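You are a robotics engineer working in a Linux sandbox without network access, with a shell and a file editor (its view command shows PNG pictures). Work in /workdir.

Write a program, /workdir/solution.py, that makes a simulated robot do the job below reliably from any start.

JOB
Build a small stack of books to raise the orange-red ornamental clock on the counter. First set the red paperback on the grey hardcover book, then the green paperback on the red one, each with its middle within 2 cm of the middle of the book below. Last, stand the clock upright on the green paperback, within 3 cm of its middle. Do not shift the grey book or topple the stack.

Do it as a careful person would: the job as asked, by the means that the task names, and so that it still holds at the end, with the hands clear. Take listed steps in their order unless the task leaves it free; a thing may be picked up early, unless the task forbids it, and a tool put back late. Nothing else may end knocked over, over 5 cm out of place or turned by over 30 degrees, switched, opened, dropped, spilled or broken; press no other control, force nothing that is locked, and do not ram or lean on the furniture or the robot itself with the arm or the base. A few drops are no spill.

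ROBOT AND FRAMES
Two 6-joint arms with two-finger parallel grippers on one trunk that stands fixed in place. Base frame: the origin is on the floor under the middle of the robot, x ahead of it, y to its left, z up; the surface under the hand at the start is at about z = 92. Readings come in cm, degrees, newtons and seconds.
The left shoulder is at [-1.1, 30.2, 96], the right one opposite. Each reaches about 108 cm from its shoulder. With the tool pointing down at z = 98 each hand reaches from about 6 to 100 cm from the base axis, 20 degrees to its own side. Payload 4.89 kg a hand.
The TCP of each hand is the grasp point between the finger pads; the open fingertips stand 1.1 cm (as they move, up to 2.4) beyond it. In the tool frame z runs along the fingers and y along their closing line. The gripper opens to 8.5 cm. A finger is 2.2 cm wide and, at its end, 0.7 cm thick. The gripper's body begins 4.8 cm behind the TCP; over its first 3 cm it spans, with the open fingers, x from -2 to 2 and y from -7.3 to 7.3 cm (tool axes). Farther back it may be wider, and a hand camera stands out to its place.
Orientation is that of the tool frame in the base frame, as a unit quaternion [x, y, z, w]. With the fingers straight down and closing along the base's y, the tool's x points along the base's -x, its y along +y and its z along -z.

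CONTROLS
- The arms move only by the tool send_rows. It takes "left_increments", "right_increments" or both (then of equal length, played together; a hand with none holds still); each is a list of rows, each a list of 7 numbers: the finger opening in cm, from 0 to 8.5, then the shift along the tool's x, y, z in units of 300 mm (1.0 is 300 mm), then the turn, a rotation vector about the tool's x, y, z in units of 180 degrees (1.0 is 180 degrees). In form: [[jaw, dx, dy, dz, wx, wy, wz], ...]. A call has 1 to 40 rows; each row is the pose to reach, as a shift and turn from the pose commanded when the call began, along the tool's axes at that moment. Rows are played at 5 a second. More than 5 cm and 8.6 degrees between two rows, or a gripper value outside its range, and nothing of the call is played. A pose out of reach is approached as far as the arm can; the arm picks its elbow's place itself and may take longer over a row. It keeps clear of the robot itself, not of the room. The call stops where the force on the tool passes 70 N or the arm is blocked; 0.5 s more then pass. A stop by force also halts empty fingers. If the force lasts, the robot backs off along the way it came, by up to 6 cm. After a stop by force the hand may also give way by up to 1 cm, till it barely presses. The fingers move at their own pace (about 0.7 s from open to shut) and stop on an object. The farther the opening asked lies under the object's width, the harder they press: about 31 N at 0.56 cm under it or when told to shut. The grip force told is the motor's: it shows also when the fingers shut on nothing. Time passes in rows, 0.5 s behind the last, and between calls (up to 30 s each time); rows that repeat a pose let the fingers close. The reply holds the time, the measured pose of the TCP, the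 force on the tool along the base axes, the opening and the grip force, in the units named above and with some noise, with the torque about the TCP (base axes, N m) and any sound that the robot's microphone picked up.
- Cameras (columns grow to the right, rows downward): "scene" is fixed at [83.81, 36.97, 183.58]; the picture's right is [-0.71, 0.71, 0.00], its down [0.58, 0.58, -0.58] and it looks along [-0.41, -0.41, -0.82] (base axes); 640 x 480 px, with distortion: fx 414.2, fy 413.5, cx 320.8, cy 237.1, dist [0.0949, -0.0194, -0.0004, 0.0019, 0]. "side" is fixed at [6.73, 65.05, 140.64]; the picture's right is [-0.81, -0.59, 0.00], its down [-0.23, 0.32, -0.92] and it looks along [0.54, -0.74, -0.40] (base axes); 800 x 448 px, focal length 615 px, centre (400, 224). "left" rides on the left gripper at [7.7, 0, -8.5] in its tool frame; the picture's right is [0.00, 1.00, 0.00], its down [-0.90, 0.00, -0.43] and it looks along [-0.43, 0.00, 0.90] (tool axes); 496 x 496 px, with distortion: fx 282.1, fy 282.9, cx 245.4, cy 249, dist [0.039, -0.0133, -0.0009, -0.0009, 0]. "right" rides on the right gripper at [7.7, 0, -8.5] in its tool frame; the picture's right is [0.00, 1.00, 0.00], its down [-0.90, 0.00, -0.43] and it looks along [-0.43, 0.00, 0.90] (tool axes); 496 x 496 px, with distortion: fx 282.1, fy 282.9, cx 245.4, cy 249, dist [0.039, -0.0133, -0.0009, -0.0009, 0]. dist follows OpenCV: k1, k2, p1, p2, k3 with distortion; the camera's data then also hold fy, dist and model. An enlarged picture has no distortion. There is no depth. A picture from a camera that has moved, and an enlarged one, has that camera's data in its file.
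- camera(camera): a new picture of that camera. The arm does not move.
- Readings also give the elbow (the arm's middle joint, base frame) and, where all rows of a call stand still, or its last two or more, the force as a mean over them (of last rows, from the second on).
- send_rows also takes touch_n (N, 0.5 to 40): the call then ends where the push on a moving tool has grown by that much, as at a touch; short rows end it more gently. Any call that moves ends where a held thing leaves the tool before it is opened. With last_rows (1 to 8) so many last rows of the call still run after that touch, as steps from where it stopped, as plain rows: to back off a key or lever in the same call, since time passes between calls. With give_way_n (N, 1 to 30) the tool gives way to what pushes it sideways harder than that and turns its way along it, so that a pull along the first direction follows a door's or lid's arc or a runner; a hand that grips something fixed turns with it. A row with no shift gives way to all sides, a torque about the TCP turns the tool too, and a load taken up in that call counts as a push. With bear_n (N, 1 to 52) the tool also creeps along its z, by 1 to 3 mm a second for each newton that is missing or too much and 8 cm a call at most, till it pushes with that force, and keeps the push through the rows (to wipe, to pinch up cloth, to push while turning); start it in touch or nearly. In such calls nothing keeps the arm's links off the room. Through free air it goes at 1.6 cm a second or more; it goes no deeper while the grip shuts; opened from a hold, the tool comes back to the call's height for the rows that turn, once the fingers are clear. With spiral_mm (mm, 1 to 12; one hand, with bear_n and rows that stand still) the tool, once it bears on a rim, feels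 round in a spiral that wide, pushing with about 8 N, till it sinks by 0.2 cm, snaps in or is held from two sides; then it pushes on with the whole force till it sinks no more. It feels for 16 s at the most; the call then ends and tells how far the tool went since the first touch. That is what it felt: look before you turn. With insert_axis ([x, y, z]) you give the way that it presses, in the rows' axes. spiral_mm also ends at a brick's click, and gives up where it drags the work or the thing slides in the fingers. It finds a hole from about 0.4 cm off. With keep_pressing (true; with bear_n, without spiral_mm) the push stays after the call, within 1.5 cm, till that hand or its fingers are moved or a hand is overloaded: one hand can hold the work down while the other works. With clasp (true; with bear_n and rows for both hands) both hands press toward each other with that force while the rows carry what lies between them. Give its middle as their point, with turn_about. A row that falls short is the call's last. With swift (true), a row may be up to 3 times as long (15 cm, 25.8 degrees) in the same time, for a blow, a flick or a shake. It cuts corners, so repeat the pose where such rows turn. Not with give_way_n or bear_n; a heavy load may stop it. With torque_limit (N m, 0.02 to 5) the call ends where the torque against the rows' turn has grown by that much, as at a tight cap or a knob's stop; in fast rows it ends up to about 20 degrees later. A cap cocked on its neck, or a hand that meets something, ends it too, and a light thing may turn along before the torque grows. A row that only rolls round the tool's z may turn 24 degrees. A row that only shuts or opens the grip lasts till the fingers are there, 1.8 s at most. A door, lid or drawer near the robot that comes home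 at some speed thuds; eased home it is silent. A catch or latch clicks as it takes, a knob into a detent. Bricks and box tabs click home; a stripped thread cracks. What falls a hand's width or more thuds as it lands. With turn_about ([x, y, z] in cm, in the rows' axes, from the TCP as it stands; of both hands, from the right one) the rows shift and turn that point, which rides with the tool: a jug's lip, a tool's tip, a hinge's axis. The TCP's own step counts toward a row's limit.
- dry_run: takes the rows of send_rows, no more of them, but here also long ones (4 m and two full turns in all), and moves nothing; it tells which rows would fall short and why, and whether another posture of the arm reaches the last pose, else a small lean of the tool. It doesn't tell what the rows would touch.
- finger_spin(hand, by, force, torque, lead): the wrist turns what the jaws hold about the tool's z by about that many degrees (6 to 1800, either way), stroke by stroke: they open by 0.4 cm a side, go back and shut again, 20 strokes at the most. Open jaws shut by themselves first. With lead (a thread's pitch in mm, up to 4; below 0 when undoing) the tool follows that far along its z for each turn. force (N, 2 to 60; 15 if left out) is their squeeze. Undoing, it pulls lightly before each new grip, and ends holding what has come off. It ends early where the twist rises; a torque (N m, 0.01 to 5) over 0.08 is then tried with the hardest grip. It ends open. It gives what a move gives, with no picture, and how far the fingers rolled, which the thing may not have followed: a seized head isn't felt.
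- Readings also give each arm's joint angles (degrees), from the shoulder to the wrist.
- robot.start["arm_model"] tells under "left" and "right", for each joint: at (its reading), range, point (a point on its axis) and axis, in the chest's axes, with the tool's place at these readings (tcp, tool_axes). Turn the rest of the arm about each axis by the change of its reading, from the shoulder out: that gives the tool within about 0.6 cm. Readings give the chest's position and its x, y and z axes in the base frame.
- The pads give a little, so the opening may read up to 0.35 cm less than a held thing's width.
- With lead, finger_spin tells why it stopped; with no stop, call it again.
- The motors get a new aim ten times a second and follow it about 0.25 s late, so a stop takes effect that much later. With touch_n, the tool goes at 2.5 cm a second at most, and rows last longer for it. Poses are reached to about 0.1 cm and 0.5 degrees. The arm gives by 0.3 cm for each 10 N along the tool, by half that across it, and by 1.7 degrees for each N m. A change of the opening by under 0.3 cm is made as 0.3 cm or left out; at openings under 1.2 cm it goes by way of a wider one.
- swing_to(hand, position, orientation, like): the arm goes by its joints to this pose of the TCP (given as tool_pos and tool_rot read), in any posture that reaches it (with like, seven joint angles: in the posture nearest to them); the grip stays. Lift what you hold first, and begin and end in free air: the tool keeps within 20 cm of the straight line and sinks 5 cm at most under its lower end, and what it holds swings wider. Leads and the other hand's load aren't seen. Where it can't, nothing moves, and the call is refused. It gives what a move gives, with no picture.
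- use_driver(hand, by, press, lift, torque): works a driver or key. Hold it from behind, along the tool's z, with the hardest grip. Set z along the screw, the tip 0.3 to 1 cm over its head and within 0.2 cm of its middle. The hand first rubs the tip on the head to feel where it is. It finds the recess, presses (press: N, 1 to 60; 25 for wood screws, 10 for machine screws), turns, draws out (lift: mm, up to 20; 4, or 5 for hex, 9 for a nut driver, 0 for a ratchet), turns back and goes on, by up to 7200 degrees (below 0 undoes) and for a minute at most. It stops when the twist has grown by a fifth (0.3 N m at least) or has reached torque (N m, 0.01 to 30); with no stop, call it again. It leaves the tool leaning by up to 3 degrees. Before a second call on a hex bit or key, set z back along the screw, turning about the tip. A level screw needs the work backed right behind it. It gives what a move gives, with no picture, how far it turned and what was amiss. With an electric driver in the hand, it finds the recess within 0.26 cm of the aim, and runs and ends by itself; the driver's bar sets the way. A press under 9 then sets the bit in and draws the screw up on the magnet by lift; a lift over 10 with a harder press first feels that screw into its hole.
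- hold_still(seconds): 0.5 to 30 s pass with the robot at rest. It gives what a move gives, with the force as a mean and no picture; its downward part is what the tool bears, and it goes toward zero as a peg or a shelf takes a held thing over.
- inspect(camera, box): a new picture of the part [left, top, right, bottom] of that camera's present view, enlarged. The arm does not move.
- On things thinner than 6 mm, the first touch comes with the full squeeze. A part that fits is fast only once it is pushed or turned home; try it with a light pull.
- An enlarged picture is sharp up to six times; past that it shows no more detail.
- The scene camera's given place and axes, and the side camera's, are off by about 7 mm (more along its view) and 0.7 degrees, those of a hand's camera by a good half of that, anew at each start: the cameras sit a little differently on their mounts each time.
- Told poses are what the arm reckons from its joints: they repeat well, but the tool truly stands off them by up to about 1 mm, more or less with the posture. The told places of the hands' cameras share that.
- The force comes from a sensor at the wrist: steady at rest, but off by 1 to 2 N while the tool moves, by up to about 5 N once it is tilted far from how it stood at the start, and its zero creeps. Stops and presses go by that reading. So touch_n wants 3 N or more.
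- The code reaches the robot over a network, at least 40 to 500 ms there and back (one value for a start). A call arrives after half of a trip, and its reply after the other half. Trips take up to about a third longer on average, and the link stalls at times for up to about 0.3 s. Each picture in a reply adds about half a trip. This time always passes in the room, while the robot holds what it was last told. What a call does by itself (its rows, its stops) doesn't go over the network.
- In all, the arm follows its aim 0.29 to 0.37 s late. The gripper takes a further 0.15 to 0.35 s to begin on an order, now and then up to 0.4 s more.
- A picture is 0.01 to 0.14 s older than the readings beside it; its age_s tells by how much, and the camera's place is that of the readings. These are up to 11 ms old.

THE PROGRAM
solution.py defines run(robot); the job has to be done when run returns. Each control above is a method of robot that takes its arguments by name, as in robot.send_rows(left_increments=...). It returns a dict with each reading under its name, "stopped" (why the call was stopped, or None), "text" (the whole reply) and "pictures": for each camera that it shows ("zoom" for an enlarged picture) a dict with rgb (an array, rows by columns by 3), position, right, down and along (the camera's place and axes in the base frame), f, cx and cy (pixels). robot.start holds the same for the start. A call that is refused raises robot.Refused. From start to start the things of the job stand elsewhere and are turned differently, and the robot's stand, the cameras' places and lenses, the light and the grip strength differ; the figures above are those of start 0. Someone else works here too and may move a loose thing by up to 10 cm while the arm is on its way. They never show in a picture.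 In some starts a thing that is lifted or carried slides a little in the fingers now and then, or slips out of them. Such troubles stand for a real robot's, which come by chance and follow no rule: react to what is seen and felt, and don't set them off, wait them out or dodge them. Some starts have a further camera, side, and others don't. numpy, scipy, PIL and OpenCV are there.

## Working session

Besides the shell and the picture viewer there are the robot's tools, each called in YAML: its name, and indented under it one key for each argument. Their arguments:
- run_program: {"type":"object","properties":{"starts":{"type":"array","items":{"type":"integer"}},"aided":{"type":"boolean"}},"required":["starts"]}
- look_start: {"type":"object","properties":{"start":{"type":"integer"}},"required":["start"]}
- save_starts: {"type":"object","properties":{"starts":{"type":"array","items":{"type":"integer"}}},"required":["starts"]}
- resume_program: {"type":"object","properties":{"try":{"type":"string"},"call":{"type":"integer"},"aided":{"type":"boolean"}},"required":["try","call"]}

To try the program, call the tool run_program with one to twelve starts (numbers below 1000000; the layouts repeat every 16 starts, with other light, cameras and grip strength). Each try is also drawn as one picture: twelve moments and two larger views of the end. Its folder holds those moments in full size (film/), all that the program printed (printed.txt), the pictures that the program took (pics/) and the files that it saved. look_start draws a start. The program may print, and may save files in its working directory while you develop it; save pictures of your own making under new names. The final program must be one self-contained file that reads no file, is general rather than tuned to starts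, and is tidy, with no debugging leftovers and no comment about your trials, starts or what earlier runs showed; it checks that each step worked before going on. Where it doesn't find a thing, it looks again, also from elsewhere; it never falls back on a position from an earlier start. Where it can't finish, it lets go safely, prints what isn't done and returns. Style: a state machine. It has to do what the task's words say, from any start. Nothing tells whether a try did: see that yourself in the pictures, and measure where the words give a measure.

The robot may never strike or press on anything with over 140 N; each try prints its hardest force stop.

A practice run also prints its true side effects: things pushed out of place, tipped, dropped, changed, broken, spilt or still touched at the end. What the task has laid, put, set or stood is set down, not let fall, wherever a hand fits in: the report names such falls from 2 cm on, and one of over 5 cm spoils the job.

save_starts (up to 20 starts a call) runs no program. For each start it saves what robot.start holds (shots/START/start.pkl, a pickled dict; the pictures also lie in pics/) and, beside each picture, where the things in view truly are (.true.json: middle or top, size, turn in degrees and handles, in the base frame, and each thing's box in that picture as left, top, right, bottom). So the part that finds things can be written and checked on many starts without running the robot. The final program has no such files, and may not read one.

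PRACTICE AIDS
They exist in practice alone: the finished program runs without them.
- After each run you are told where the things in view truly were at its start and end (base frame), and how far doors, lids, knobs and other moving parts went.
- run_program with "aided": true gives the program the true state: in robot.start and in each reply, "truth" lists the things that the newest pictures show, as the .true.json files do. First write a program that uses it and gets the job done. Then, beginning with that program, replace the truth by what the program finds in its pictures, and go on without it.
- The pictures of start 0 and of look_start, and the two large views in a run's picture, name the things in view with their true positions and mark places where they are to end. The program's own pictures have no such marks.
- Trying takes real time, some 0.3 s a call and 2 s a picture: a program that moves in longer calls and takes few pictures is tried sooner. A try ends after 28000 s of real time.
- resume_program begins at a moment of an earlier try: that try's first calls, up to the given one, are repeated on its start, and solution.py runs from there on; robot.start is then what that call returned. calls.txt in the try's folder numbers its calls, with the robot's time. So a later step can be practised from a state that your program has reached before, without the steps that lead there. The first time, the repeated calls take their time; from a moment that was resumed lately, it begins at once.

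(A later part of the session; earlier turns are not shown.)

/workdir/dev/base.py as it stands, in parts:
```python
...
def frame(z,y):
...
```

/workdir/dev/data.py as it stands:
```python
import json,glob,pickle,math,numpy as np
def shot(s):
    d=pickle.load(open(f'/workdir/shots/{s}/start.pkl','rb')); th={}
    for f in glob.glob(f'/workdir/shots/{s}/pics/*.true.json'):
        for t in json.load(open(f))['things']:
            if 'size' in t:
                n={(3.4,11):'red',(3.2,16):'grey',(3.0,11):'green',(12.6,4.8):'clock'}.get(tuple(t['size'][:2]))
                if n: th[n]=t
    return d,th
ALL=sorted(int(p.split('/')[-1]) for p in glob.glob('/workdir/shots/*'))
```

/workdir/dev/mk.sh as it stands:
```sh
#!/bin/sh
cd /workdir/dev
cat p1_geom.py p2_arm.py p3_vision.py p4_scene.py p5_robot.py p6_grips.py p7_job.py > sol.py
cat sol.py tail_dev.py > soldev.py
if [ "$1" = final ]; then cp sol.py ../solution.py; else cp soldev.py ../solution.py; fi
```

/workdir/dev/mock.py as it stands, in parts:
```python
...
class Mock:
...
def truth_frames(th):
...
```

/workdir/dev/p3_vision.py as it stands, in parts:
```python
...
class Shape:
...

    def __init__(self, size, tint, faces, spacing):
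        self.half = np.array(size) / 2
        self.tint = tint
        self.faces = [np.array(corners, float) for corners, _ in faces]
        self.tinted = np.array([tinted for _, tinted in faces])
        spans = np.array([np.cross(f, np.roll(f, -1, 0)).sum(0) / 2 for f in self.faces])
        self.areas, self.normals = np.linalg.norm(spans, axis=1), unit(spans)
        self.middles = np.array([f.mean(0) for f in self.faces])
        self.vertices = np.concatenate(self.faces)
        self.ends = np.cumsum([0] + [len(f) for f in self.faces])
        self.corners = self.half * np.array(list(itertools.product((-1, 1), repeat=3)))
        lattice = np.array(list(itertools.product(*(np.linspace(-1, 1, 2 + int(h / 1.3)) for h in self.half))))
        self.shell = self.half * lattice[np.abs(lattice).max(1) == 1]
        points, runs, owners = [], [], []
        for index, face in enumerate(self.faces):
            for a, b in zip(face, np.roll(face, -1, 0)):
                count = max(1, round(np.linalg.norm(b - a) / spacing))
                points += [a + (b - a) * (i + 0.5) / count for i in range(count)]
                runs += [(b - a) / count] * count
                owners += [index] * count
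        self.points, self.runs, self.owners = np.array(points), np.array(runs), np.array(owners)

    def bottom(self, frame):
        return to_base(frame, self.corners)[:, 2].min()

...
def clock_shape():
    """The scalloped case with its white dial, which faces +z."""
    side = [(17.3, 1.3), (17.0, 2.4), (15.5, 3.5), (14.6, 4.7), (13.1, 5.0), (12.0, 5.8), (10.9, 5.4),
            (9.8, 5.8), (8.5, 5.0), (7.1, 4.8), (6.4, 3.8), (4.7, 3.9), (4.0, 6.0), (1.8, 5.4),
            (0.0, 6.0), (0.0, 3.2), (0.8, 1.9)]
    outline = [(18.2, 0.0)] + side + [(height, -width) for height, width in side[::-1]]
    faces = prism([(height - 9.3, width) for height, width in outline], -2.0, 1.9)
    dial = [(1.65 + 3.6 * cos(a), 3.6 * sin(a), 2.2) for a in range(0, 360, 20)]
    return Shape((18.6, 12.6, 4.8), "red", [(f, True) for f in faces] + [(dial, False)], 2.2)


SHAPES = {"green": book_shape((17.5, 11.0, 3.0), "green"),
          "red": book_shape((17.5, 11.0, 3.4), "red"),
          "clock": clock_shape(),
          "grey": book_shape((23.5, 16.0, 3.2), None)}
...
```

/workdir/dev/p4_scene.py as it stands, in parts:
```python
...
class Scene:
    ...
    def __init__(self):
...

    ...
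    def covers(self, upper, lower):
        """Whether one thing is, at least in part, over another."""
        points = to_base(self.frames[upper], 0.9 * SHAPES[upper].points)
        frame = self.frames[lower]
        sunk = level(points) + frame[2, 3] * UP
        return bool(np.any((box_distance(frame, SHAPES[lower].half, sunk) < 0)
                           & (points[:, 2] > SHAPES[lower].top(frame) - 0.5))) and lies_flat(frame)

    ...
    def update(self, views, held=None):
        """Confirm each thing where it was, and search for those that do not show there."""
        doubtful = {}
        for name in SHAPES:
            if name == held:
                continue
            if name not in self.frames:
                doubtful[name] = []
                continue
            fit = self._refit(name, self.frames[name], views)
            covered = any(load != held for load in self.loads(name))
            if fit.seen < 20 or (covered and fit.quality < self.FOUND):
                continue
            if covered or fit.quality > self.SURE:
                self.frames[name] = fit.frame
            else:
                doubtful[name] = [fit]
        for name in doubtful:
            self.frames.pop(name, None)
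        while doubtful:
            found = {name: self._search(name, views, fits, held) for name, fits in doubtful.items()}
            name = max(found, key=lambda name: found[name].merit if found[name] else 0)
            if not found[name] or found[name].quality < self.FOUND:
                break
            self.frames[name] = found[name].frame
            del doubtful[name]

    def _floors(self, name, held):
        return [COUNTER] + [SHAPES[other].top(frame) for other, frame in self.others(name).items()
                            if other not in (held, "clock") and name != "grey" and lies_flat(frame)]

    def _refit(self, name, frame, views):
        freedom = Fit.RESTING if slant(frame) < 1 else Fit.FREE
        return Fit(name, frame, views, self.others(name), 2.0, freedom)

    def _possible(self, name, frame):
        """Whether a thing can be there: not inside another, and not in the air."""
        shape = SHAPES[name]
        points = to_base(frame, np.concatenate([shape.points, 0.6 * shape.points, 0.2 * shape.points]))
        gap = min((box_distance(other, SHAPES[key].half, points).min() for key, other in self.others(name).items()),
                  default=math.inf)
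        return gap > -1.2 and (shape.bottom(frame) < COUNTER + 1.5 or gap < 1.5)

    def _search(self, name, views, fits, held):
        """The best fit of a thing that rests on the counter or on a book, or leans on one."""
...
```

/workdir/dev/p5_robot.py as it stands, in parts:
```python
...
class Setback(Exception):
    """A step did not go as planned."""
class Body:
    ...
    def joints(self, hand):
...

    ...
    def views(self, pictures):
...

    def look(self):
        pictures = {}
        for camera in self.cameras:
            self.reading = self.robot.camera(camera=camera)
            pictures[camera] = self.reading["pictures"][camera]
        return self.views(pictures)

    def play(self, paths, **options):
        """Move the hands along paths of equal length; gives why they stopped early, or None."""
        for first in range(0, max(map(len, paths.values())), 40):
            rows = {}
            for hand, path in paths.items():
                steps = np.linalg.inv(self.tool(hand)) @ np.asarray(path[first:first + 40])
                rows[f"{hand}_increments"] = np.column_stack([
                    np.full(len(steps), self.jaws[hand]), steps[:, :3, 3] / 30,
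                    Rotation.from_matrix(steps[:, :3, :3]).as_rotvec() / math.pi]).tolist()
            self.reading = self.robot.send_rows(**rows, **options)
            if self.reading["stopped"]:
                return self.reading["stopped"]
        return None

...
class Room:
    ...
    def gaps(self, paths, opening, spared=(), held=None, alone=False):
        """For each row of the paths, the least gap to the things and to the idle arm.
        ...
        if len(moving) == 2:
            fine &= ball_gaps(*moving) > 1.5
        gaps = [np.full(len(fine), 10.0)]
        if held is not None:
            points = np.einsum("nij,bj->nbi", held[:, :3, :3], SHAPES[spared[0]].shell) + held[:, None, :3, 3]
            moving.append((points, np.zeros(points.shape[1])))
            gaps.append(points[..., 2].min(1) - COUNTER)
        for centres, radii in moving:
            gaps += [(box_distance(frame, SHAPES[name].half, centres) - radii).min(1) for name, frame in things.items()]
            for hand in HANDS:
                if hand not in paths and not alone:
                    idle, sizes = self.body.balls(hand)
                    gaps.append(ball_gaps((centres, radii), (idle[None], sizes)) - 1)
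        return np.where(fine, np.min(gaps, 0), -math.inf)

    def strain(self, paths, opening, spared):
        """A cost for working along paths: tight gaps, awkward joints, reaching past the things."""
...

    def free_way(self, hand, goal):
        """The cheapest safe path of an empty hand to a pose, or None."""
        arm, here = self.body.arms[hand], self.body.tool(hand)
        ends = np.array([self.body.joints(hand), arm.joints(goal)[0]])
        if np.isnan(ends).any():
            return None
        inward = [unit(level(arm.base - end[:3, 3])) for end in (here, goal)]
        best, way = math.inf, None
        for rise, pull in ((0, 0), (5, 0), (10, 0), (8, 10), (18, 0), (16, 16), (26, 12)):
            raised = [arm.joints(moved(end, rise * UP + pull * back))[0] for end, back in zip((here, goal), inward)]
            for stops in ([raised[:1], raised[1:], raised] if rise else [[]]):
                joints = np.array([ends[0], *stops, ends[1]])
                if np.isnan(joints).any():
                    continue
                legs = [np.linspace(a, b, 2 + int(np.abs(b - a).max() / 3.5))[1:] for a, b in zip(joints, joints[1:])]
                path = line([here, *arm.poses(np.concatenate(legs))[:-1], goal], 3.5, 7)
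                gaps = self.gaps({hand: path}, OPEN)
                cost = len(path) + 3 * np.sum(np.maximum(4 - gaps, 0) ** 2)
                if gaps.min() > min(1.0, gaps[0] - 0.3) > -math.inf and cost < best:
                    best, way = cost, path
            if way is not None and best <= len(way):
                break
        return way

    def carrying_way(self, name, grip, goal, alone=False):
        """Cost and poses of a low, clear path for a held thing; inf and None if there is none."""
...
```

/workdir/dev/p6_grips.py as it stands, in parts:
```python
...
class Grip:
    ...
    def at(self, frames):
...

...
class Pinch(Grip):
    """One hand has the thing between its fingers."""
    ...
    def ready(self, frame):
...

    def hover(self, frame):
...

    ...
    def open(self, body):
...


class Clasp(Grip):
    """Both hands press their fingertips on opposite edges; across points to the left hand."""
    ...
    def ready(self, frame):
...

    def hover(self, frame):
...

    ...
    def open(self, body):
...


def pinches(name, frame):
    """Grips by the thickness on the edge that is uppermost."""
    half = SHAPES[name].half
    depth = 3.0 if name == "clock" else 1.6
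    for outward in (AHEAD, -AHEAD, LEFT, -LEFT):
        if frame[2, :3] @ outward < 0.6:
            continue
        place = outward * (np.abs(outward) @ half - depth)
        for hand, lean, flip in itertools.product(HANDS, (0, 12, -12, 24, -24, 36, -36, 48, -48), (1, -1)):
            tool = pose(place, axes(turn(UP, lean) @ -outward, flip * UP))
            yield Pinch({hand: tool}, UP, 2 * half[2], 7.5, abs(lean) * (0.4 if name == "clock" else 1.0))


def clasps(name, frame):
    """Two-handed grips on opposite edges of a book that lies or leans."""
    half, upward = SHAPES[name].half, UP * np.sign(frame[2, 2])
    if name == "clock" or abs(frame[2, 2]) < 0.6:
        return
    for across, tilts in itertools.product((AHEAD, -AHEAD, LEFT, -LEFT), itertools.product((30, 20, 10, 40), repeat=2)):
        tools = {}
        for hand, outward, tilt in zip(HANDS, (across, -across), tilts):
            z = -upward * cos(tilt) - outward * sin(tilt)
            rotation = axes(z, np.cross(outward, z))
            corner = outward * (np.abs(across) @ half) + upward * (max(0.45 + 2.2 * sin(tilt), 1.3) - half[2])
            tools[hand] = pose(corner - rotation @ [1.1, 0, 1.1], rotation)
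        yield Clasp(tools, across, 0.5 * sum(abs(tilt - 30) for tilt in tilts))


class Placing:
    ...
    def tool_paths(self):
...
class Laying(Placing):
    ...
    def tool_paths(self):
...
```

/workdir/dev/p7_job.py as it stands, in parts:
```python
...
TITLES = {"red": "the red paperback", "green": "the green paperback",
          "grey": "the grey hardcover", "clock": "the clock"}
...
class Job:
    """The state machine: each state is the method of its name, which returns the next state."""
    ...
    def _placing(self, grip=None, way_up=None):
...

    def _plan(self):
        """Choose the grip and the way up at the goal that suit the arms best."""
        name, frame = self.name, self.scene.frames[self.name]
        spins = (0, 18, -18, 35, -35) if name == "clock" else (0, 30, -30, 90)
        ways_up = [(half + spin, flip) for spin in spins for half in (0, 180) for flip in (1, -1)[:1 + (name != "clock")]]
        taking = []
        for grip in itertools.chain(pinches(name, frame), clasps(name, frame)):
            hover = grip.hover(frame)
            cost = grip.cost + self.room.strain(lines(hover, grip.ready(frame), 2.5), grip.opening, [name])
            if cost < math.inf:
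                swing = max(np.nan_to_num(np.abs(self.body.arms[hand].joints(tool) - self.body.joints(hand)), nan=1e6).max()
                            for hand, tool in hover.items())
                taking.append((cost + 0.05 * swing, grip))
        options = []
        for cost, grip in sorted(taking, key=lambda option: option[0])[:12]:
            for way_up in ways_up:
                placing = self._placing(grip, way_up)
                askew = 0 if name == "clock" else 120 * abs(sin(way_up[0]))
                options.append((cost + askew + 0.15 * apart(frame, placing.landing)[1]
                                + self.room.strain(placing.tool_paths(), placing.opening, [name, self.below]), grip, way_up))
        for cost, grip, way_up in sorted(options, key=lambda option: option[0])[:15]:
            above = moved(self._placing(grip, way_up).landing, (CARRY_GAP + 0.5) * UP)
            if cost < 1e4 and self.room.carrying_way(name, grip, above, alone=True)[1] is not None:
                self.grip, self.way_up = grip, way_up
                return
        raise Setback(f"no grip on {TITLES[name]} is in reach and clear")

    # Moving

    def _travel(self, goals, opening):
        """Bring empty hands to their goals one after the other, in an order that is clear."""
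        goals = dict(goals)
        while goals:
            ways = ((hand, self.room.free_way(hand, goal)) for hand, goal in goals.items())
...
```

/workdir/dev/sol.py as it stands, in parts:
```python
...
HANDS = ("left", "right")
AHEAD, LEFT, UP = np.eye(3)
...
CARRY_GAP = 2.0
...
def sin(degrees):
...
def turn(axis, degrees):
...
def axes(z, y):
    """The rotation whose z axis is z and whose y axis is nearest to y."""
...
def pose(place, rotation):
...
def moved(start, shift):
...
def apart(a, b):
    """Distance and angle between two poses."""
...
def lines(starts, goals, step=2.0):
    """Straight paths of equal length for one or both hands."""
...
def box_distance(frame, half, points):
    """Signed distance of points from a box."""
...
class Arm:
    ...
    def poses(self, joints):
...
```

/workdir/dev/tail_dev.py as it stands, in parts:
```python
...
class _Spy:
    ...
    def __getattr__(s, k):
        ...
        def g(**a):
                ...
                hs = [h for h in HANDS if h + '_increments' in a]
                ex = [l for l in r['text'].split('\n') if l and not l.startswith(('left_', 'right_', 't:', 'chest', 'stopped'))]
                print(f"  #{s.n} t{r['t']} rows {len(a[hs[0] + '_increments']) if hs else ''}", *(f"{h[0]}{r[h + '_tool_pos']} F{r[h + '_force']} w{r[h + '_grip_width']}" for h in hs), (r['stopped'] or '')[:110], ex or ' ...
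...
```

```bash
cd /workdir/dev
cat > t2.py <<'E'
from mock import *
np.set_printoptions(precision=1,suppress=True,linewidth=150)
d,th=shot(0); m=Mock(d); j=Job(m); m.job=j; j.scene.frames=truth_frames(th); j.name='green'; j.below='red'
j.scene.frames['red']=pose(j.scene.frames['grey'][:3,3]+3.3*UP,np.eye(3))
F=j.scene.frames['green']
for g in clasps('green',F):
    P=lines(g.hover(F),g.ready(F))
    st=j.room.strain(P,8.5,['green'])
    if g.cost<=10: print(F[:3,:3]@g.across,g.cost,*(np.round(t[:3,2],2) for t in g.at(F).values()),st,j.room.gaps(P,8.5,['green'],alone=True), [j.body.arms[h].joints(P[h][-1])[0] for h in HANDS] if st<1e3 else '')
E
python3 t2.py
```

```text
[-1.  0.  0.] 0.0 [ 0.5 -0.  -0.9] [-0.5  0.  -0.9] inf [-inf -inf -inf -inf] 
[-1.  0.  0.] 5.0 [ 0.5 -0.  -0.9] [-0.3  0.  -0.9] inf [-inf -inf -inf -inf] 
[-1.  0.  0.] 10.0 [ 0.5 -0.  -0.9] [-0.2  0.  -1. ] inf [-inf -inf -inf -inf] 
[-1.  0.  0.] 5.0 [ 0.5 -0.  -0.9] [-0.6  0.  -0.8] inf [-inf -inf -inf -inf] 
[-1.  0.  0.] 5.0 [ 0.3 -0.  -0.9] [-0.5  0.  -0.9] inf [-inf -inf -inf -inf] 
[-1.  0.  0.] 10.0 [ 0.3 -0.  -0.9] [-0.3  0.  -0.9] inf [-inf -inf -inf -inf] 
[-1.  0.  0.] 10.0 [ 0.3 -0.  -0.9] [-0.6  0.  -0.8] inf [-inf -inf -inf -inf] 
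[-1.  0.  0.] 10.0 [ 0.2 -0.  -1. ] [-0.5  0.  -0.9] inf [-inf -inf -inf -inf] 
[-1.  0.  0.] 5.0 [ 0.6 -0.  -0.8] [-0.5  0.  -0.9] inf [-inf -inf -inf -inf] 
[-1.  0.  0.] 10.0 [ 0.6 -0.  -0.8] [-0.3  0.  -0.9] inf [-inf -inf -inf -inf] 
[-1.  0.  0.] 10.0 [ 0.6 -0.  -0.8] [-0.6  0.  -0.8] inf [-inf -inf -inf -inf] 
[ 1. -0.  0.] 0.0 [-0.5  0.  -0.9] [ 0.5 -0.  -0.9] inf [-inf -inf -inf -inf] 
[ 1. -0.  0.] 5.0 [-0.5  0.  -0.9] [ 0.3 -0.  -0.9] inf [-inf -inf -inf -inf] 
[ 1. -0.  0.] 10.0 [-0.5  0.  -0.9] [ 0.2 -0.  -1. ] inf [-inf -inf -inf -inf] 
[ 1. -0.  0.] 5.0 [-0.5  0.  -0.9] [ 0.6 -0.  -0.8] inf [-inf -inf -inf -inf] 
[ 1. -0.  0.] 5.0 [-0.3  0.  -0.9] [ 0.5 -0.  -0.9] inf [-inf -inf -inf -inf] 
[ 1. -0.  0.] 10.0 [-0.3  0.  -0.9] [ 0.3 -0.  -0.9] inf [-inf -inf  8.1  7.4] 
[ 1. -0.  0.] 10.0 [-0.3  0.  -0.9] [ 0.6 -0.  -0.8] inf [-inf -inf -inf -inf] 
[ 1. -0.  0.] 10.0 [-0.2  0.  -1. ] [ 0.5 -0.  -0.9] 2.8717133700671127 [9.8 8.8 8.  7.3] [array([ 5.1, 32. , 76.3, 98.3, 89.5,  3.1]), array([  55.4,   37.9,   78.7,  133.9,  114.9, -126.5])]
[ 1. -0.  0.] 5.0 [-0.6  0.  -0.8] [ 0.5 -0.  -0.9] inf [-inf -inf -inf -inf] 
[ 1. -0.  0.] 10.0 [-0.6  0.  -0.8] [ 0.3 -0.  -0.9] inf [-inf -inf -inf -inf] 
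[ 1. -0.  0.] 10.0 [-0.6  0.  -0.8] [ 0.6 -0.  -0.8] inf [-inf -inf -inf -inf] 
[-0. -1.  0.] 0.0 [ 0.   0.5 -0.9] [-0.  -0.5 -0.9] inf [-inf -inf -inf -inf] 
[-0. -1.  0.] 5.0 [ 0.   0.5 -0.9] [-0.  -0.3 -0.9] inf [-inf -inf -inf -inf] 
[-0. -1.  0.] 10.0 [ 0.   0.5 -0.9] [-0.  -0.2 -1. ] inf [-inf -inf -inf -inf] 
[-0. -1.  0.] 5.0 [ 0.   0.5 -0.9] [-0.  -0.6 -0.8] inf [-inf -inf -inf -inf] 
[-0. -1.  0.] 5.0 [ 0.   0.3 -0.9] [-0.  -0.5 -0.9] inf [-inf -inf -inf -inf] 
[-0. -1.  0.] 10.0 [ 0.   0.3 -0.9] [-0.  -0.3 -0.9] inf [-inf -inf -inf -inf] 
[-0. -1.  0.] 10.0 [ 0.   0.3 -0.9] [-0.  -0.6 -0.8] inf [-inf -inf -inf -inf] 
[-0. -1.  0.] 10.0 [ 0.   0.2 -1. ] [-0.  -0.5 -0.9] inf [-inf -inf -inf -inf] 
[-0. -1.  0.] 5.0 [ 0.   0.6 -0.8] [-0.  -0.5 -0.9] inf [-inf -inf -inf -inf] 
[-0. -1.  0.] 10.0 [ 0.   0.6 -0.8] [-0.  -0.3 -0.9] inf [-inf -inf -inf -inf] 
[-0. -1.  0.] 10.0 [ 0.   0.6 -0.8] [-0.  -0.6 -0.8] inf [-inf -inf -inf -inf] 
[0. 1. 0.] 0.0 [-0.  -0.5 -0.9] [ 0.   0.5 -0.9] inf [5.4 3.7 2.  0.3] 
[0. 1. 0.] 5.0 [-0.  -0.5 -0.9] [ 0.   0.3 -0.9] 6.513139035016282 [6.1 5.2 3.5 2. ] [array([-15.9,  11.9, 110.4, 112.2,  61.6,  69.6]), array([ 32.2,  35.1,  79.1, 125.7,  73.6, 125.8])]
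[0. 1. 0.] 10.0 [-0.  -0.5 -0.9] [ 0.   0.2 -1. ] 0.0 [6.2 5.5 5.1 3.9] [array([-15.9,  11.9, 110.4, 112.2,  61.6,  69.6]), array([ 34.9,  37.8,  71. , 114.8,  82. , 127.3])]
[0. 1. 0.] 5.0 [-0.  -0.5 -0.9] [ 0.   0.6 -0.8] inf [ 4.   2.3  0.5 -1.1] 
[0. 1. 0.] 5.0 [-0.  -0.3 -0.9] [ 0.   0.5 -0.9] inf [5.4 3.7 2.  0.3] 
[0. 1. 0.] 10.0 [-0.  -0.3 -0.9] [ 0.   0.3 -0.9] 6.513139035016282 [6.1 5.2 3.5 2. ] [array([-11.7,  10.9, 110. , 116. ,  70.6,  75.5]), array([ 32.2,  35.1,  79.1, 125.7,  73.6, 125.8])]
[0. 1. 0.] 10.0 [-0.  -0.3 -0.9] [ 0.   0.6 -0.8] inf [ 4.   2.3  0.5 -1.1] 
[0. 1. 0.] 10.0 [-0.  -0.2 -1. ] [ 0.   0.5 -0.9] inf [5.4 3.7 2.  0.3] 
[0. 1. 0.] 5.0 [-0.  -0.6 -0.8] [ 0.   0.5 -0.9] inf [5.4 3.7 2.  0.3] 
[0. 1. 0.] 10.0 [-0.  -0.6 -0.8] [ 0.   0.3 -0.9] 6.513139035016282 [6.1 5.2 3.5 2. ] [array([-19.5,  13.5, 110.3, 106.7,  53.3,  62.8]), array([ 32.2,  35.1,  79.1, 125.7,  73.6, 125.8])]
[0. 1. 0.] 10.0 [-0.  -0.6 -0.8] [ 0.   0.6 -0.8] inf [ 4.   2.3  0.5 -1.1] 
```

```bash
cd /workdir/dev
python3 - <<'E'
s=open('p3_vision.py').read()
s=s.replace("""    def __init__(self, size, tint, faces, spacing):
        self.half = np.array(size) / 2
""","""    def __init__(self, size, tint, faces, spacing, tiers=None):
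        \"\"\"tiers: height and width of the boxes on its foot that enclose it, if not just one.\"\"\"
        self.half = np.array(size) / 2
        self.boxes = [np.array([height, width, size[2]]) / 2 for height, width in tiers or [size[:2]]]
""")
s=s.replace("""    def bottom(self, frame):""","""    def distance(self, frame, points):
        \"\"\"Signed distance of points from the shape.\"\"\"
        return np.min([box_distance(moved(frame, (box[0] - self.half[0]) * frame[:3, 0]), box, points)
                       for box in self.boxes], 0)

    def bottom(self, frame):""")
s=s.replace("""[(dial, False)], 2.2)""","""[(dial, False)], 2.2,
                 [(12.8, 12.6), (15.2, 10.0), (17.0, 7.0), (18.6, 3.6)])""")
open('p3_vision.py','w').write(s)
s=open('p4_scene.py').read()
s=s.replace("box_distance(other, SHAPES[key].half, points)","SHAPES[key].distance(other, points)").replace("box_distance(frame, SHAPES[lower].half, sunk)","SHAPES[lower].distance(frame, sunk)")
open('p4_scene.py','w').write(s)
s=open('p5_robot.py').read()
s=s.replace("box_distance(frame, SHAPES[name].half, centres)","SHAPES[name].distance(frame, centres)")
open('p5_robot.py','w').write(s)
s=open('p6_grips.py').read()
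a=s.index("def pinches("); b=s.index("def clasps(")
s=s[:a]+'''def pinches(name, frame):
    """Grips by the thickness on the edge that is uppermost."""
    half = SHAPES[name].half
    depth, shifts, dislike = (3.0, (0,), 0.4) if name == "clock" else (1.6, (0, 2.5, -2.5), 1.0)
    for outward in (AHEAD, -AHEAD, LEFT, -LEFT):
        if frame[2, :3] @ outward < 0.6:
            continue
        for hand, lean, flip, shift, play in itertools.product(HANDS, (0, 12, -12, 24, -24, 36, -36, 48, -48),
                                                               (1, -1), shifts, (3.0, 1.8)):
            place = outward * (np.abs(outward) @ half - depth) + shift * np.cross(UP, outward)
            tool = pose(place, axes(turn(UP, lean) @ -outward, flip * UP))
            cost = dislike * abs(lean) + 5 * abs(shift) + 7 * (3 - play)
            yield Pinch({hand: tool}, UP, 2 * half[2], 2 * half[2] + play, cost)


'''+s[b:]
s=s.replace("yield Clasp(tools, across, 0.5 * sum(abs(tilt - 30) for tilt in tilts))","yield Clasp(tools, across, 0.4 * sum(abs(tilt - 26) for tilt in tilts) + 15 * (1 - frame[1, :3] @ across))")
open('p6_grips.py','w').write(s)
E
./mk.sh; python3 mock.py 0 1 2 3 4 5 7 8 9 10 11 12 13 14 15 2>&1 | grep -v '^done'
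```

```text
  plan 0.6s red grey Pinch ['right'] cost 0.0 (0, 1) [ 0.  0. -1.] land [ 0.82  0.   -0.57]
  plan 0.4s green red Clasp ['left', 'right'] cost 4.009137594713567 (0, 1) [-0.02 -0.5  -0.87] [ 0.01  0.34 -0.94] land [ 0.   -0.5  -0.87] [-0.    0.34 -0.94]
  plan 0.8s clock green Pinch ['right'] cost 0.0 (145, 1) [ 0.  0. -1.] land [ 0.  0. -1.]
0 rows 543 calls 43 2.8s
  plan 0.7s red grey Pinch ['right'] cost 0.0 (0, 1) [ 0.  0. -1.] land [ 0.82  0.   -0.57]
  plan 0.5s green red Clasp ['left', 'right'] cost 4.009137594713567 (0, 1) [-0.02 -0.5  -0.87] [ 0.01  0.34 -0.94] land [ 0.   -0.5  -0.87] [-0.    0.34 -0.94]
  plan 0.9s clock green Pinch ['right'] cost 0.0 (145, 1) [ 0.  0. -1.] land [ 0.  0. -1.]
1 rows 573 calls 43 2.9s
  plan 0.6s red grey Pinch ['right'] cost 12.5 (0, 1) [ 0.  0. -1.] land [ 0.82  0.   -0.57]
  plan 0.4s green red Clasp ['left', 'right'] cost 4.009137594713567 (0, 1) [-0.02 -0.5  -0.87] [ 0.01  0.34 -0.94] land [ 0.   -0.5  -0.87] [-0.    0.34 -0.94]
  plan 0.8s clock green Pinch ['right'] cost 0.0 (145, 1) [ 0.  0. -1.] land [ 0.  0. -1.]
2 rows 555 calls 41 2.6s
  plan 0.7s red grey Pinch ['right'] cost 0.0 (0, 1) [ 0.  0. -1.] land [ 0.82  0.   -0.57]
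  plan 0.4s green red Clasp ['left', 'right'] cost 4.009137594713567 (0, 1) [-0.02 -0.5  -0.87] [ 0.01  0.34 -0.94] land [ 0.   -0.5  -0.87] [-0.    0.34 -0.94]
  plan 0.9s clock green Pinch ['right'] cost 9.600000000000001 (145, 1) [ 0.13  0.39 -0.91] land [-0.33  0.23 -0.91]
3 rows 567 calls 43 2.9s
  plan 0.6s red grey Pinch ['left'] cost 0.0 (0, 1) [ 0.  0. -1.] land [ 0.82  0.   -0.57]
  plan 0.2s green red Clasp ['left', 'right'] cost 4.009137594713567 (0, 1) [-0.02 -0.5  -0.87] [ 0.01  0.34 -0.94] land [ 0.   -0.5  -0.87] [-0.    0.34 -0.94]
  plan 0.2s clock green Pinch ['right'] cost 14.4 (35, 1) [ 0.18  0.56 -0.81] land [ 0.48  0.34 -0.81]
4 rows 562 calls 43 2.0s
  plan 0.7s red grey Pinch ['right'] cost 0.0 (0, 1) [ 0.  0. -1.] land [ 0.82  0.   -0.57]
  plan 0.4s green red Clasp ['left', 'right'] cost 4.009137594713567 (0, 1) [-0.02 -0.5  -0.87] [ 0.01  0.34 -0.94] land [ 0.   -0.5  -0.87] [-0.    0.34 -0.94]
  plan 1.4s clock green Pinch ['right'] cost 9.600000000000001 (145, 1) [ 0.13  0.39 -0.91] land [-0.33  0.23 -0.91]
5 rows 569 calls 43 3.3s
  plan 0.6s red grey Pinch ['right'] cost 0.0 (0, 1) [ 0.  0. -1.] land [ 0.82  0.   -0.57]
  plan 0.4s green red Clasp ['left', 'right'] cost 4.009137594713567 (0, 1) [-0.02 -0.5  -0.87] [ 0.01  0.34 -0.94] land [ 0.   -0.5  -0.87] [-0.    0.34 -0.94]
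  plan 0.8s clock green Pinch ['right'] cost 0.0 (145, 1) [ 0.  0. -1.] land [ 0.  0. -1.]
7 rows 577 calls 42 2.6s
  plan 0.6s red grey Pinch ['right'] cost 0.0 (0, 1) [ 0.  0. -1.] land [ 0.82  0.   -0.57]
  plan 0.4s green red Clasp ['left', 'right'] cost 4.009137594713567 (0, 1) [-0.02 -0.5  -0.87] [ 0.01  0.34 -0.94] land [ 0.   -0.5  -0.87] [-0.    0.34 -0.94]
  plan 1.8s clock green Pinch ['right'] cost 0.0 (145, 1) [ 0.  0. -1.] land [ 0.  0. -1.]
8 rows 566 calls 43 3.8s
  plan 0.6s red grey Pinch ['right'] cost 0.0 (0, 1) [ 0.  0. -1.] land [ 0.82  0.   -0.57]
  plan 0.4s green red Clasp ['left', 'right'] cost 4.009137594713567 (0, 1) [-0.02 -0.5  -0.87] [ 0.01  0.34 -0.94] land [ 0.   -0.5  -0.87] [-0.    0.34 -0.94]
  plan 0.2s clock green Pinch ['right'] cost 0.0 (35, 1) [ 0.  0. -1.] land [ 0.  0. -1.]
9 rows 571 calls 44 2.2s
  plan 0.6s red grey Pinch ['right'] cost 0.0 (0, 1) [ 0.  0. -1.] land [ 0.82  0.   -0.57]
  plan 0.4s green red Clasp ['left', 'right'] cost 4.009137594713567 (0, 1) [-0.02 -0.5  -0.87] [ 0.01  0.34 -0.94] land [ 0.   -0.5  -0.87] [-0.    0.34 -0.94]
  plan 1.0s clock green Pinch ['right'] cost 0.0 (145, 1) [ 0.  0. -1.] land [ 0.  0. -1.]
10 rows 561 calls 43 3.0s
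  plan 0.6s red grey Pinch ['right'] cost 0.0 (0, 1) [ 0.  0. -1.] land [ 0.82  0.   -0.57]
  plan 0.4s green red Clasp ['left', 'right'] cost 4.009137594713567 (0, 1) [-0.02 -0.5  -0.87] [ 0.01  0.34 -0.94] land [ 0.   -0.5  -0.87] [-0.    0.34 -0.94]
  plan 0.8s clock green Pinch ['right'] cost 0.0 (145, 1) [ 0.  0. -1.] land [ 0.  0. -1.]
11 rows 563 calls 43 2.7s
  plan 0.6s red grey Pinch ['right'] cost 0.0 (0, 1) [ 0.  0. -1.] land [ 0.82  0.   -0.57]
  plan 0.3s green red Clasp ['left', 'right'] cost 4.009137594713567 (0, 1) [-0.02 -0.5  -0.87] [ 0.01  0.34 -0.94] land [ 0.   -0.5  -0.87] [-0.    0.34 -0.94]
  plan 0.2s clock green Pinch ['right'] cost 0.0 (35, 1) [ 0.  0. -1.] land [ 0.  0. -1.]
12 rows 565 calls 44 1.9s
  plan 0.6s red grey Pinch ['right'] cost 0.0 (0, 1) [ 0.  0. -1.] land [ 0.82  0.   -0.57]
  plan 0.4s green red Clasp ['left', 'right'] cost 4.009137594713567 (0, 1) [-0.02 -0.5  -0.87] [ 0.01  0.34 -0.94] land [ 0.   -0.5  -0.87] [-0.    0.34 -0.94]
  plan 0.8s clock green Pinch ['right'] cost 0.0 (145, 1) [ 0.  0. -1.] land [ 0.  0. -1.]
13 rows 527 calls 42 2.5s
  plan 0.6s red grey Pinch ['right'] cost 0.0 (0, 1) [ 0.  0. -1.] land [ 0.82  0.   -0.57]
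  plan 0.3s green red Clasp ['left', 'right'] cost 4.009137594713567 (0, 1) [-0.02 -0.5  -0.87] [ 0.01  0.34 -0.94] land [ 0.   -0.5  -0.87] [-0.    0.34 -0.94]
  plan 0.2s clock green Pinch ['right'] cost 0.0 (35, 1) [ 0.  0. -1.] land [ 0.  0. -1.]
14 rows 537 calls 41 1.7s
  plan 0.6s red grey Pinch ['right'] cost 0.0 (0, 1) [ 0.  0. -1.] land [ 0.82  0.   -0.57]
  plan 0.3s green red Clasp ['left', 'right'] cost 4.009137594713567 (0, 1) [-0.02 -0.5  -0.87] [ 0.01  0.34 -0.94] land [ 0.   -0.5  -0.87] [-0.    0.34 -0.94]
  plan 0.8s clock green Pinch ['right'] cost 0.0 (145, 1) [ 0.  0. -1.] land [ 0.  0. -1.]
15 rows 556 calls 43 2.6s
```

```bash
cd /workdir/dev
python3 - <<'E'
s=open('p7_job.py').read()
a=s.index("    def _plan(self):"); b=s.index("    # Moving")
s=s[:a]+'''    def _plan(self):
        """Choose the grip and the way up at the goal that suit the arms best."""
        name, frame = self.name, self.scene.frames[self.name]
        spins, flips = ((0, 24, -24, 47, -47), (1,)) if name == "clock" else ((0, 30, -30, 90), (1, -1))
        taking = []
        for grip in itertools.chain(pinches(name, frame), clasps(name, frame)):
            hover = grip.hover(frame)
            cost = grip.cost + self.room.strain(lines(hover, grip.ready(frame), 2.5), grip.opening, [name])
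            if cost < math.inf:
                taking.append((cost + 0.03 * self.room.swing({hand: self.body.tool(hand) for hand in hover}, hover), grip))
        options = []
        for cost, grip in sorted(taking, key=lambda option: option[0])[:16]:
            for spin, half, flip in itertools.product(spins, (0, 180), flips):
                placing = self._placing(grip, (spin + half, flip))
                options.append((cost + (name != "clock") * 120 * abs(sin(spin))
                                + 0.15 * apart(frame, placing.landing)[1]
                                + 0.1 * self.room.swing(grip.at(frame), grip.at(placing.landing))
                                + self.room.strain(placing.tool_paths(), placing.opening, [name, self.below]),
                                grip, (spin + half, flip)))
        for cost, grip, way_up in sorted(options, key=lambda option: option[0])[:15]:
            above = moved(self._placing(grip, way_up).landing, (CARRY_GAP + 0.5) * UP)
            if cost < math.inf and self.room.carrying_way(name, grip, above, alone=True)[1] is not None:
                self.grip, self.way_up = grip, way_up
                return
        raise Setback(f"no grip on {TITLES[name]} is in reach and clear")

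'''+s[b:]
open('p7_job.py','w').write(s)
s=open('p5_robot.py').read()
s=s.replace('''    def free_way(self''','''    def swing(self, starts, goals):
        """The largest turn of a joint between two sets of tool poses."""
        turns = [np.diff(self.body.arms[hand].joints([starts[hand], goal]), axis=0) for hand, goal in goals.items()]
        return np.nan_to_num(np.abs(turns), nan=360).max()

    def free_way(self''')
open('p5_robot.py','w').write(s)
E
./mk.sh; python3 mock.py 0 1 2 3 4 5 7 8 9 10 11 12 13 14 15 2>&1 | grep -v '^done' | grep -v "green red"
```

```text
  plan 0.8s red grey Pinch ['right'] cost 0.0 (0, 1) [ 0.  0. -1.] land [ 0.82  0.   -0.57]
  plan 0.3s clock green Pinch ['right'] cost 0.0 (47, 1) [ 0.  0. -1.] land [ 0.  0. -1.]
0 rows 531 calls 43 2.5s
  plan 0.7s red grey Pinch ['right'] cost 0.0 (0, 1) [ 0.  0. -1.] land [ 0.82  0.   -0.57]
  plan 0.3s clock green Pinch ['right'] cost 0.0 (47, 1) [ 0.  0. -1.] land [ 0.  0. -1.]
1 rows 560 calls 43 2.2s
  plan 0.7s red grey Pinch ['right'] cost 12.5 (0, 1) [ 0.  0. -1.] land [ 0.82  0.   -0.57]
  plan 0.3s clock green Pinch ['right'] cost 0.0 (47, 1) [ 0.  0. -1.] land [ 0.  0. -1.]
2 rows 541 calls 41 1.9s
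  plan 0.7s red grey Pinch ['right'] cost 0.0 (0, 1) [ 0.  0. -1.] land [ 0.82  0.   -0.57]
  plan 0.3s clock green Pinch ['right'] cost 9.600000000000001 (47, 1) [ 0.13  0.39 -0.91] land [ 0.28  0.3  -0.91]
3 rows 555 calls 43 2.0s
  plan 0.7s red grey Pinch ['right'] cost 0.0 (0, 1) [ 0.  0. -1.] land [ 0.82  0.   -0.57]
  plan 0.2s clock green Pinch ['right'] cost 14.4 (47, 1) [ 0.18  0.56 -0.81] land [ 0.4   0.43 -0.81]
4 rows 578 calls 43 1.8s
  plan 0.7s red grey Pinch ['right'] cost 0.0 (0, 1) [ 0.  0. -1.] land [ 0.82  0.   -0.57]
  plan 0.2s clock green Pinch ['right'] cost 9.600000000000001 (47, 1) [ 0.13  0.39 -0.91] land [ 0.28  0.3  -0.91]
5 rows 554 calls 43 2.1s
  plan 0.7s red grey Pinch ['right'] cost 0.0 (0, 1) [ 0.  0. -1.] land [ 0.82  0.   -0.57]
  plan 0.3s clock green Pinch ['right'] cost 0.0 (47, 1) [ 0.  0. -1.] land [ 0.  0. -1.]
7 rows 563 calls 42 2.1s
  plan 0.7s red grey Pinch ['right'] cost 0.0 (0, 1) [ 0.  0. -1.] land [ 0.82  0.   -0.57]
  plan 0.3s clock green Pinch ['right'] cost 0.0 (47, 1) [ 0.  0. -1.] land [ 0.  0. -1.]
8 rows 555 calls 43 2.1s
  plan 0.6s red grey Pinch ['right'] cost 0.0 (0, 1) [ 0.  0. -1.] land [ 0.82  0.   -0.57]
  plan 0.3s clock green Pinch ['right'] cost 0.0 (47, 1) [ 0.  0. -1.] land [ 0.  0. -1.]
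9 rows 566 calls 44 2.0s
  plan 0.6s red grey Pinch ['right'] cost 0.0 (0, 1) [ 0.  0. -1.] land [ 0.82  0.   -0.57]
  plan 0.3s clock green Pinch ['right'] cost 0.0 (47, 1) [ 0.  0. -1.] land [ 0.  0. -1.]
10 rows 547 calls 43 2.1s
  plan 0.6s red grey Pinch ['right'] cost 0.0 (0, 1) [ 0.  0. -1.] land [ 0.82  0.   -0.57]
  plan 0.3s clock green Pinch ['right'] cost 0.0 (47, 1) [ 0.  0. -1.] land [ 0.  0. -1.]
11 rows 552 calls 43 1.9s
  plan 0.6s red grey Pinch ['right'] cost 0.0 (0, 1) [ 0.  0. -1.] land [ 0.82  0.   -0.57]
  plan 0.2s clock green Pinch ['right'] cost 0.0 (47, 1) [ 0.  0. -1.] land [ 0.  0. -1.]
12 rows 561 calls 44 1.9s
  plan 0.6s red grey Pinch ['right'] cost 0.0 (0, 1) [ 0.  0. -1.] land [ 0.82  0.   -0.57]
  plan 0.3s clock green Pinch ['right'] cost 0.0 (47, 1) [ 0.  0. -1.] land [ 0.  0. -1.]
13 rows 514 calls 42 1.8s
  plan 0.6s red grey Pinch ['right'] cost 0.0 (0, 1) [ 0.  0. -1.] land [ 0.82  0.   -0.57]
  plan 0.2s clock green Pinch ['right'] cost 0.0 (47, 1) [ 0.  0. -1.] land [ 0.  0. -1.]
14 rows 537 calls 41 1.6s
  plan 0.6s red grey Pinch ['right'] cost 0.0 (0, 1) [ 0.  0. -1.] land [ 0.82  0.   -0.57]
  plan 0.2s clock green Pinch ['right'] cost 0.0 (47, 1) [ 0.  0. -1.] land [ 0.  0. -1.]
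15 rows 545 calls 43 2.0s
```

run_program:
  starts: [1]
  aided: true

```text
start 1: the program crashed; ended at 20 s after 6 calls; force stops 0; side effects: none; picture: runs/009_start1/film.png
truly, at the start (base frame, cm): paperback middle [48.5, -34.2, 100.7], turned 0.0 degrees; book middle [48.7, -4.0, 93.6], turned -180.0 degrees; paperback middle [58.7, 18.0, 93.5], turned 178.0 degrees; ceramic clock middle [79.5, -21.6, 101.3], turned -108.0 degrees
truly, at the end (base frame, cm): paperback middle [48.5, -34.2, 100.7], turned 0.0 degrees; book middle [48.7, -4.0, 93.6], turned -180.0 degrees; paperback middle [58.7, 18.0, 93.5], turned 178.0 degrees; ceramic clock middle [79.5, -21.6, 101.3], turned -108.0 degrees; detergent drawer middle [31.6, 7.6, 78.8], slid to 0.0 (shut 0.0, open 15.0)
truly, parts that move: detergent drawer slides from 0 (shut) to 150 (open) mm: 0 at the start, 0 to 0 on the way, 0 at the end; wash temperature dial turns from -60 (shut) to 60 (open) degrees: -60 at the start, -60 to -60 on the way, -60 at the end; wash program dial turns from 0 (shut) to 260 (open) degrees: 0 at the start, 0 to 0 on the way, 0 at the end
  see #0 6.9s green (59.0 18.1 93.5) s0 q0.97/267 e(0.3 0.1 -0.0) | red (48.6 -34.1 100.8) s0 q0.96/205 e(0.1 0.1 0.1) | clock (78.9 -22.1 101.3) s0 q0.83/240 e(-0.6 -0.5 0.0) | grey (48.6 -3.7 93.6) s0 q0.87/628 e(-0.1 0.3 0.0)
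CHOOSE None
   plan 0.6s red grey Pinch ['right'] cost 0.0 (180, -1) [-0. -0. -1.]
APPROACH red
  #1 t11.8 rows 17 l[49.01, 18.27, 116.78] F[-0.4, 1.0, 1.4] w8.51  ["left joints allow a turn about the tool's z of: [140.0, -200.0]"]
  #2 t17.6 rows 24 r[48.6, -34.06, 115.39] F[0.3, 0.5, 0.4] w6.4  ["right joints allow a turn about the tool's z of: [90.0, -250.0]"]
Traceback (most recent call last):
  File "solution.py", line 1487, in run
    Job(_Spy(robot)).run()
    ~~~~~~~~~~~~~~~~~~~~^^
  File "solution.py", line 1189, in run
    state = getattr(self, state.name.lower())()
  File "solution.py", line 1480, in g
    t0 = _time.process_time(); print(n.upper(), s.name); r = f(s)
                                                             ~^^^
  File "solution.py", line 1236, in approach
    self._see(self.body.look())
              ~~~~~~~~~~~~~~^^
  File "solution.py", line 803, in look
    return self.views(pictures)
           ~~~~~~~~~~^^^^^^^^^^
  File "solution.py", line 795, in views
    balls = [np.concatenate(part) for part in zip(*map(self.balls, HANDS))]
                                              ~~~^^^^^^^^^^^^^^^^^^^^^^^^^
  File "solution.py", line 790, in balls
    centres, radii = self.arms[hand].balls(self.joints(hand), self.width(hand))
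                                           ~~~~~~~~~~~^^^^^^
  File "solution.py", line 781, in joints
    return np.array(self.reading[f"{hand}_joint angles"])[Arm.TURNING]
                    ~~~~~~~~~~~~^^^^^^^^^^^^^^^^^^^^^^^^
KeyError: 'left_joint angles'
```

```bash
cd /workdir/dev
python3 - <<'E'
s=open('p5_robot.py').read()
a=s.index("    def look(self):"); b=s.index("    def play(self")
s=s[:a]+'''    def look(self):
        return self.views({camera: self.robot.camera(camera=camera)["pictures"][camera] for camera in self.cameras})

'''+s[b:]
open('p5_robot.py','w').write(s)
s=open('p4_scene.py').read()
a=s.index("        while doubtful:"); b=s.index("    def _floors(")
s=s[:a]+'''        while doubtful:
            found = {}
            for name in list(doubtful):
                fit = self._search(name, views, doubtful[name], held)
                if fit and fit.quality > self.SURE:
                    self.frames[name] = fit.frame
                    del doubtful[name]
                elif fit and fit.quality > self.FOUND:
                    found[name] = fit
            found = {name: fit for name, fit in found.items() if self._possible(name, fit.frame)}
            if not found:
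                break
            name = max(found, key=lambda name: found[name].merit)
            self.frames[name] = found[name].frame
            del doubtful[name]

'''+s[b:]
open('p4_scene.py','w').write(s)
s=open('tail_dev.py').read()
s=s.replace("('left_', 'right_', 't:'","('left_', 'right_', 'left joints', 'right joints', 't:'")
open('tail_dev.py','w').write(s)
E
./mk.sh
```

```text
(no output)
```

run_program:
  starts: [1]
  aided: true

```text
start 1: the program ran to its end; ended at 187 s after 85 calls; force stops 0; side effects: none; picture: runs/010_start1/film.png
truly, at the start (base frame, cm): paperback middle [48.5, -34.2, 100.7], turned 0.0 degrees; book middle [48.7, -4.0, 93.6], turned -180.0 degrees; paperback middle [58.7, 18.0, 93.5], turned 178.0 degrees; ceramic clock middle [79.5, -21.6, 101.3], turned -108.0 degrees
truly, at the end (base frame, cm): paperback middle [48.8, -3.9, 96.9], turned 105.0 degrees; book middle [48.8, -4.0, 93.6], turned -79.0 degrees; paperback middle [48.2, -3.0, 100.1], turned -76.0 degrees; ceramic clock middle [48.5, -3.3, 110.9], turned -133.0 degrees; detergent drawer middle [31.6, 7.6, 78.8], slid to 0.0 (shut 0.0, open 15.0)
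truly, parts that move: detergent drawer slides from 0 (shut) to 150 (open) mm: 0 at the start, 0 to 0 on the way, 0 at the end; wash temperature dial turns from -60 (shut) to 60 (open) degrees: -60 at the start, -60 to -60 on the way, -60 at the end; wash program dial turns from 0 (shut) to 260 (open) degrees: 0 at the start, 0 to 0 on the way, 0 at the end; galley faucet lever turns from 0 (shut) to 45 (open) degrees: 0 at the start, 0 to 0 on the way, 0 at the end; galley light switch turns from -6 (shut) to 6 (open) degrees: 6 at the start, 6 to 6 on the way, 6 at the end
(48.9 -3.7 96.9) s0 q0.71/90 e(0.1 0.2 -0.0) | clock (79.2 -21.1 101.3) s0 q0.79/139 e(-0.3 0.5 0.0) | grey (48.8 -4.0 93.6) s0 q0.91/427 e(0.0 -0.0 -0.0)
CHOOSE green
   plan 0.3s clock green Pinch ['right'] cost 0.0 (47, 1) [-0.  0. -1.]
APPROACH clock
  #59 t148.7 rows 23 r[79.25, -21.25, 115.06] F[-0.2, -0.4, 0.9] w7.84  
  see #63 0.1s green (48.1 -3.2 100.1) s0 q0.96/172 e(-0.1 -0.2 -0.0) | red (48.9 -3.7 96.9) s0 kept(0.32/122) e(0.1 0.2 -0.0) | clock (79.4 -21.4 101.3) s0 q0.77/260 e(-0.1 0.2 0.0) | grey (48.7 -3.8 93.6) s0 q0.95/325 e(-0.1 0.2 -0.0)
GRASP clock
  #64 t151.8 rows 1 r[79.44, -21.43, 115.18] F[-0.5, -0.4, 0.2] w7.84  
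  #65 t156.0 rows 16 r[79.47, -21.39, 107.55] F[0.0, -0.1, 0.9] w7.84  
  #66 t158.2 rows 3 r[79.51, -21.42, 107.59] F[0.3, -1.0, -0.1] w5.03  
CARRY clock
  #67 t163.0 rows 18 r[62.57, -11.66, 116.63] F[-0.1, -0.8, -3.9] w5.03  
  see #71 0.1s green (48.4 -3.1 100.1) s0 q0.96/251 e(0.2 -0.1 -0.0) | red (48.9 -3.7 96.9) s0 kept(0.41/128) e(0.1 0.2 -0.0) | clock (62.5 -11.7 110.4) s1 q0.74/188 e(-0.2 0.3 0.1) | grey (49.0 -3.6 93.6) s0 q0.87/402 e(0.2 0.4 -0.0)
     in hand [ 6.2 -0.   0.1] [-1.    0.02 -0.02]
CARRY clock
  #72 t169.4 rows 17 r[48.26, -3.0, 119.49] F[0.6, -0.3, -3.5] w5.03  
  see #76 0.1s green (48.3 -3.1 100.1) s0 q0.95/205 e(0.1 -0.1 -0.0) | red (48.9 -3.7 96.9) s0 kept(0.48/90) e(0.1 0.2 -0.0) | clock (48.4 -3.1 113.4) s0 q0.67/201 e(0.0 0.3 0.2) | grey (48.8 -3.8 93.6) s0 q0.93/361 e(-0.0 0.2 -0.0)
     in hand [ 6.1 -0.1  0.2] [-1.    0.03 -0.02]
SET_DOWN clock
  #77 t172.6 rows 1 r[48.12, -3.01, 119.04] F[0.3, -0.3, -3.9] w5.03  
  #78 t175.8 rows 17 r[48.17, -3.03, 117.28] F[0.0, -0.5, -2.1] w5.03 stopped in row 12 (right hand): the force on the tool changed by as much as was asked; the commanded pose now  
RELEASE clock
  #79 t177.8 rows 3 r[48.17, -3.03, 117.29] F[0.1, -0.6, 0.7] w7.84  
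  #80 t179.8 rows 5 r[47.92, -3.06, 124.78] F[0.2, 0.2, 0.0] w7.84  
  #81 t185.3 rows 22 r[50.23, -25.59, 116.75] F[-1.3, 0.9, 0.1] w8.51  
LOOK clock
  see #85 2.3s green (48.2 -2.9 100.1) s0 q0.90/174 e(0.0 0.1 -0.0) | red (48.9 -3.8 96.9) s0 q0.71/88 e(0.1 0.1 -0.0) | clock (48.6 -3.1 110.9) s0 q0.71/196 e(0.1 0.2 -0.0) | grey (48.8 -3.8 93.6) s0 q0.90/420 e(0.0 0.2 -0.0)
CHOOSE clock
FINISH clock
done: the red paperback is on the grey hardcover, 0.1 cm from its middle
done: the green paperback is on the red paperback, 1.1 cm from its middle
done: the clock is on the green paperback, 0.5 cm from its middle
```

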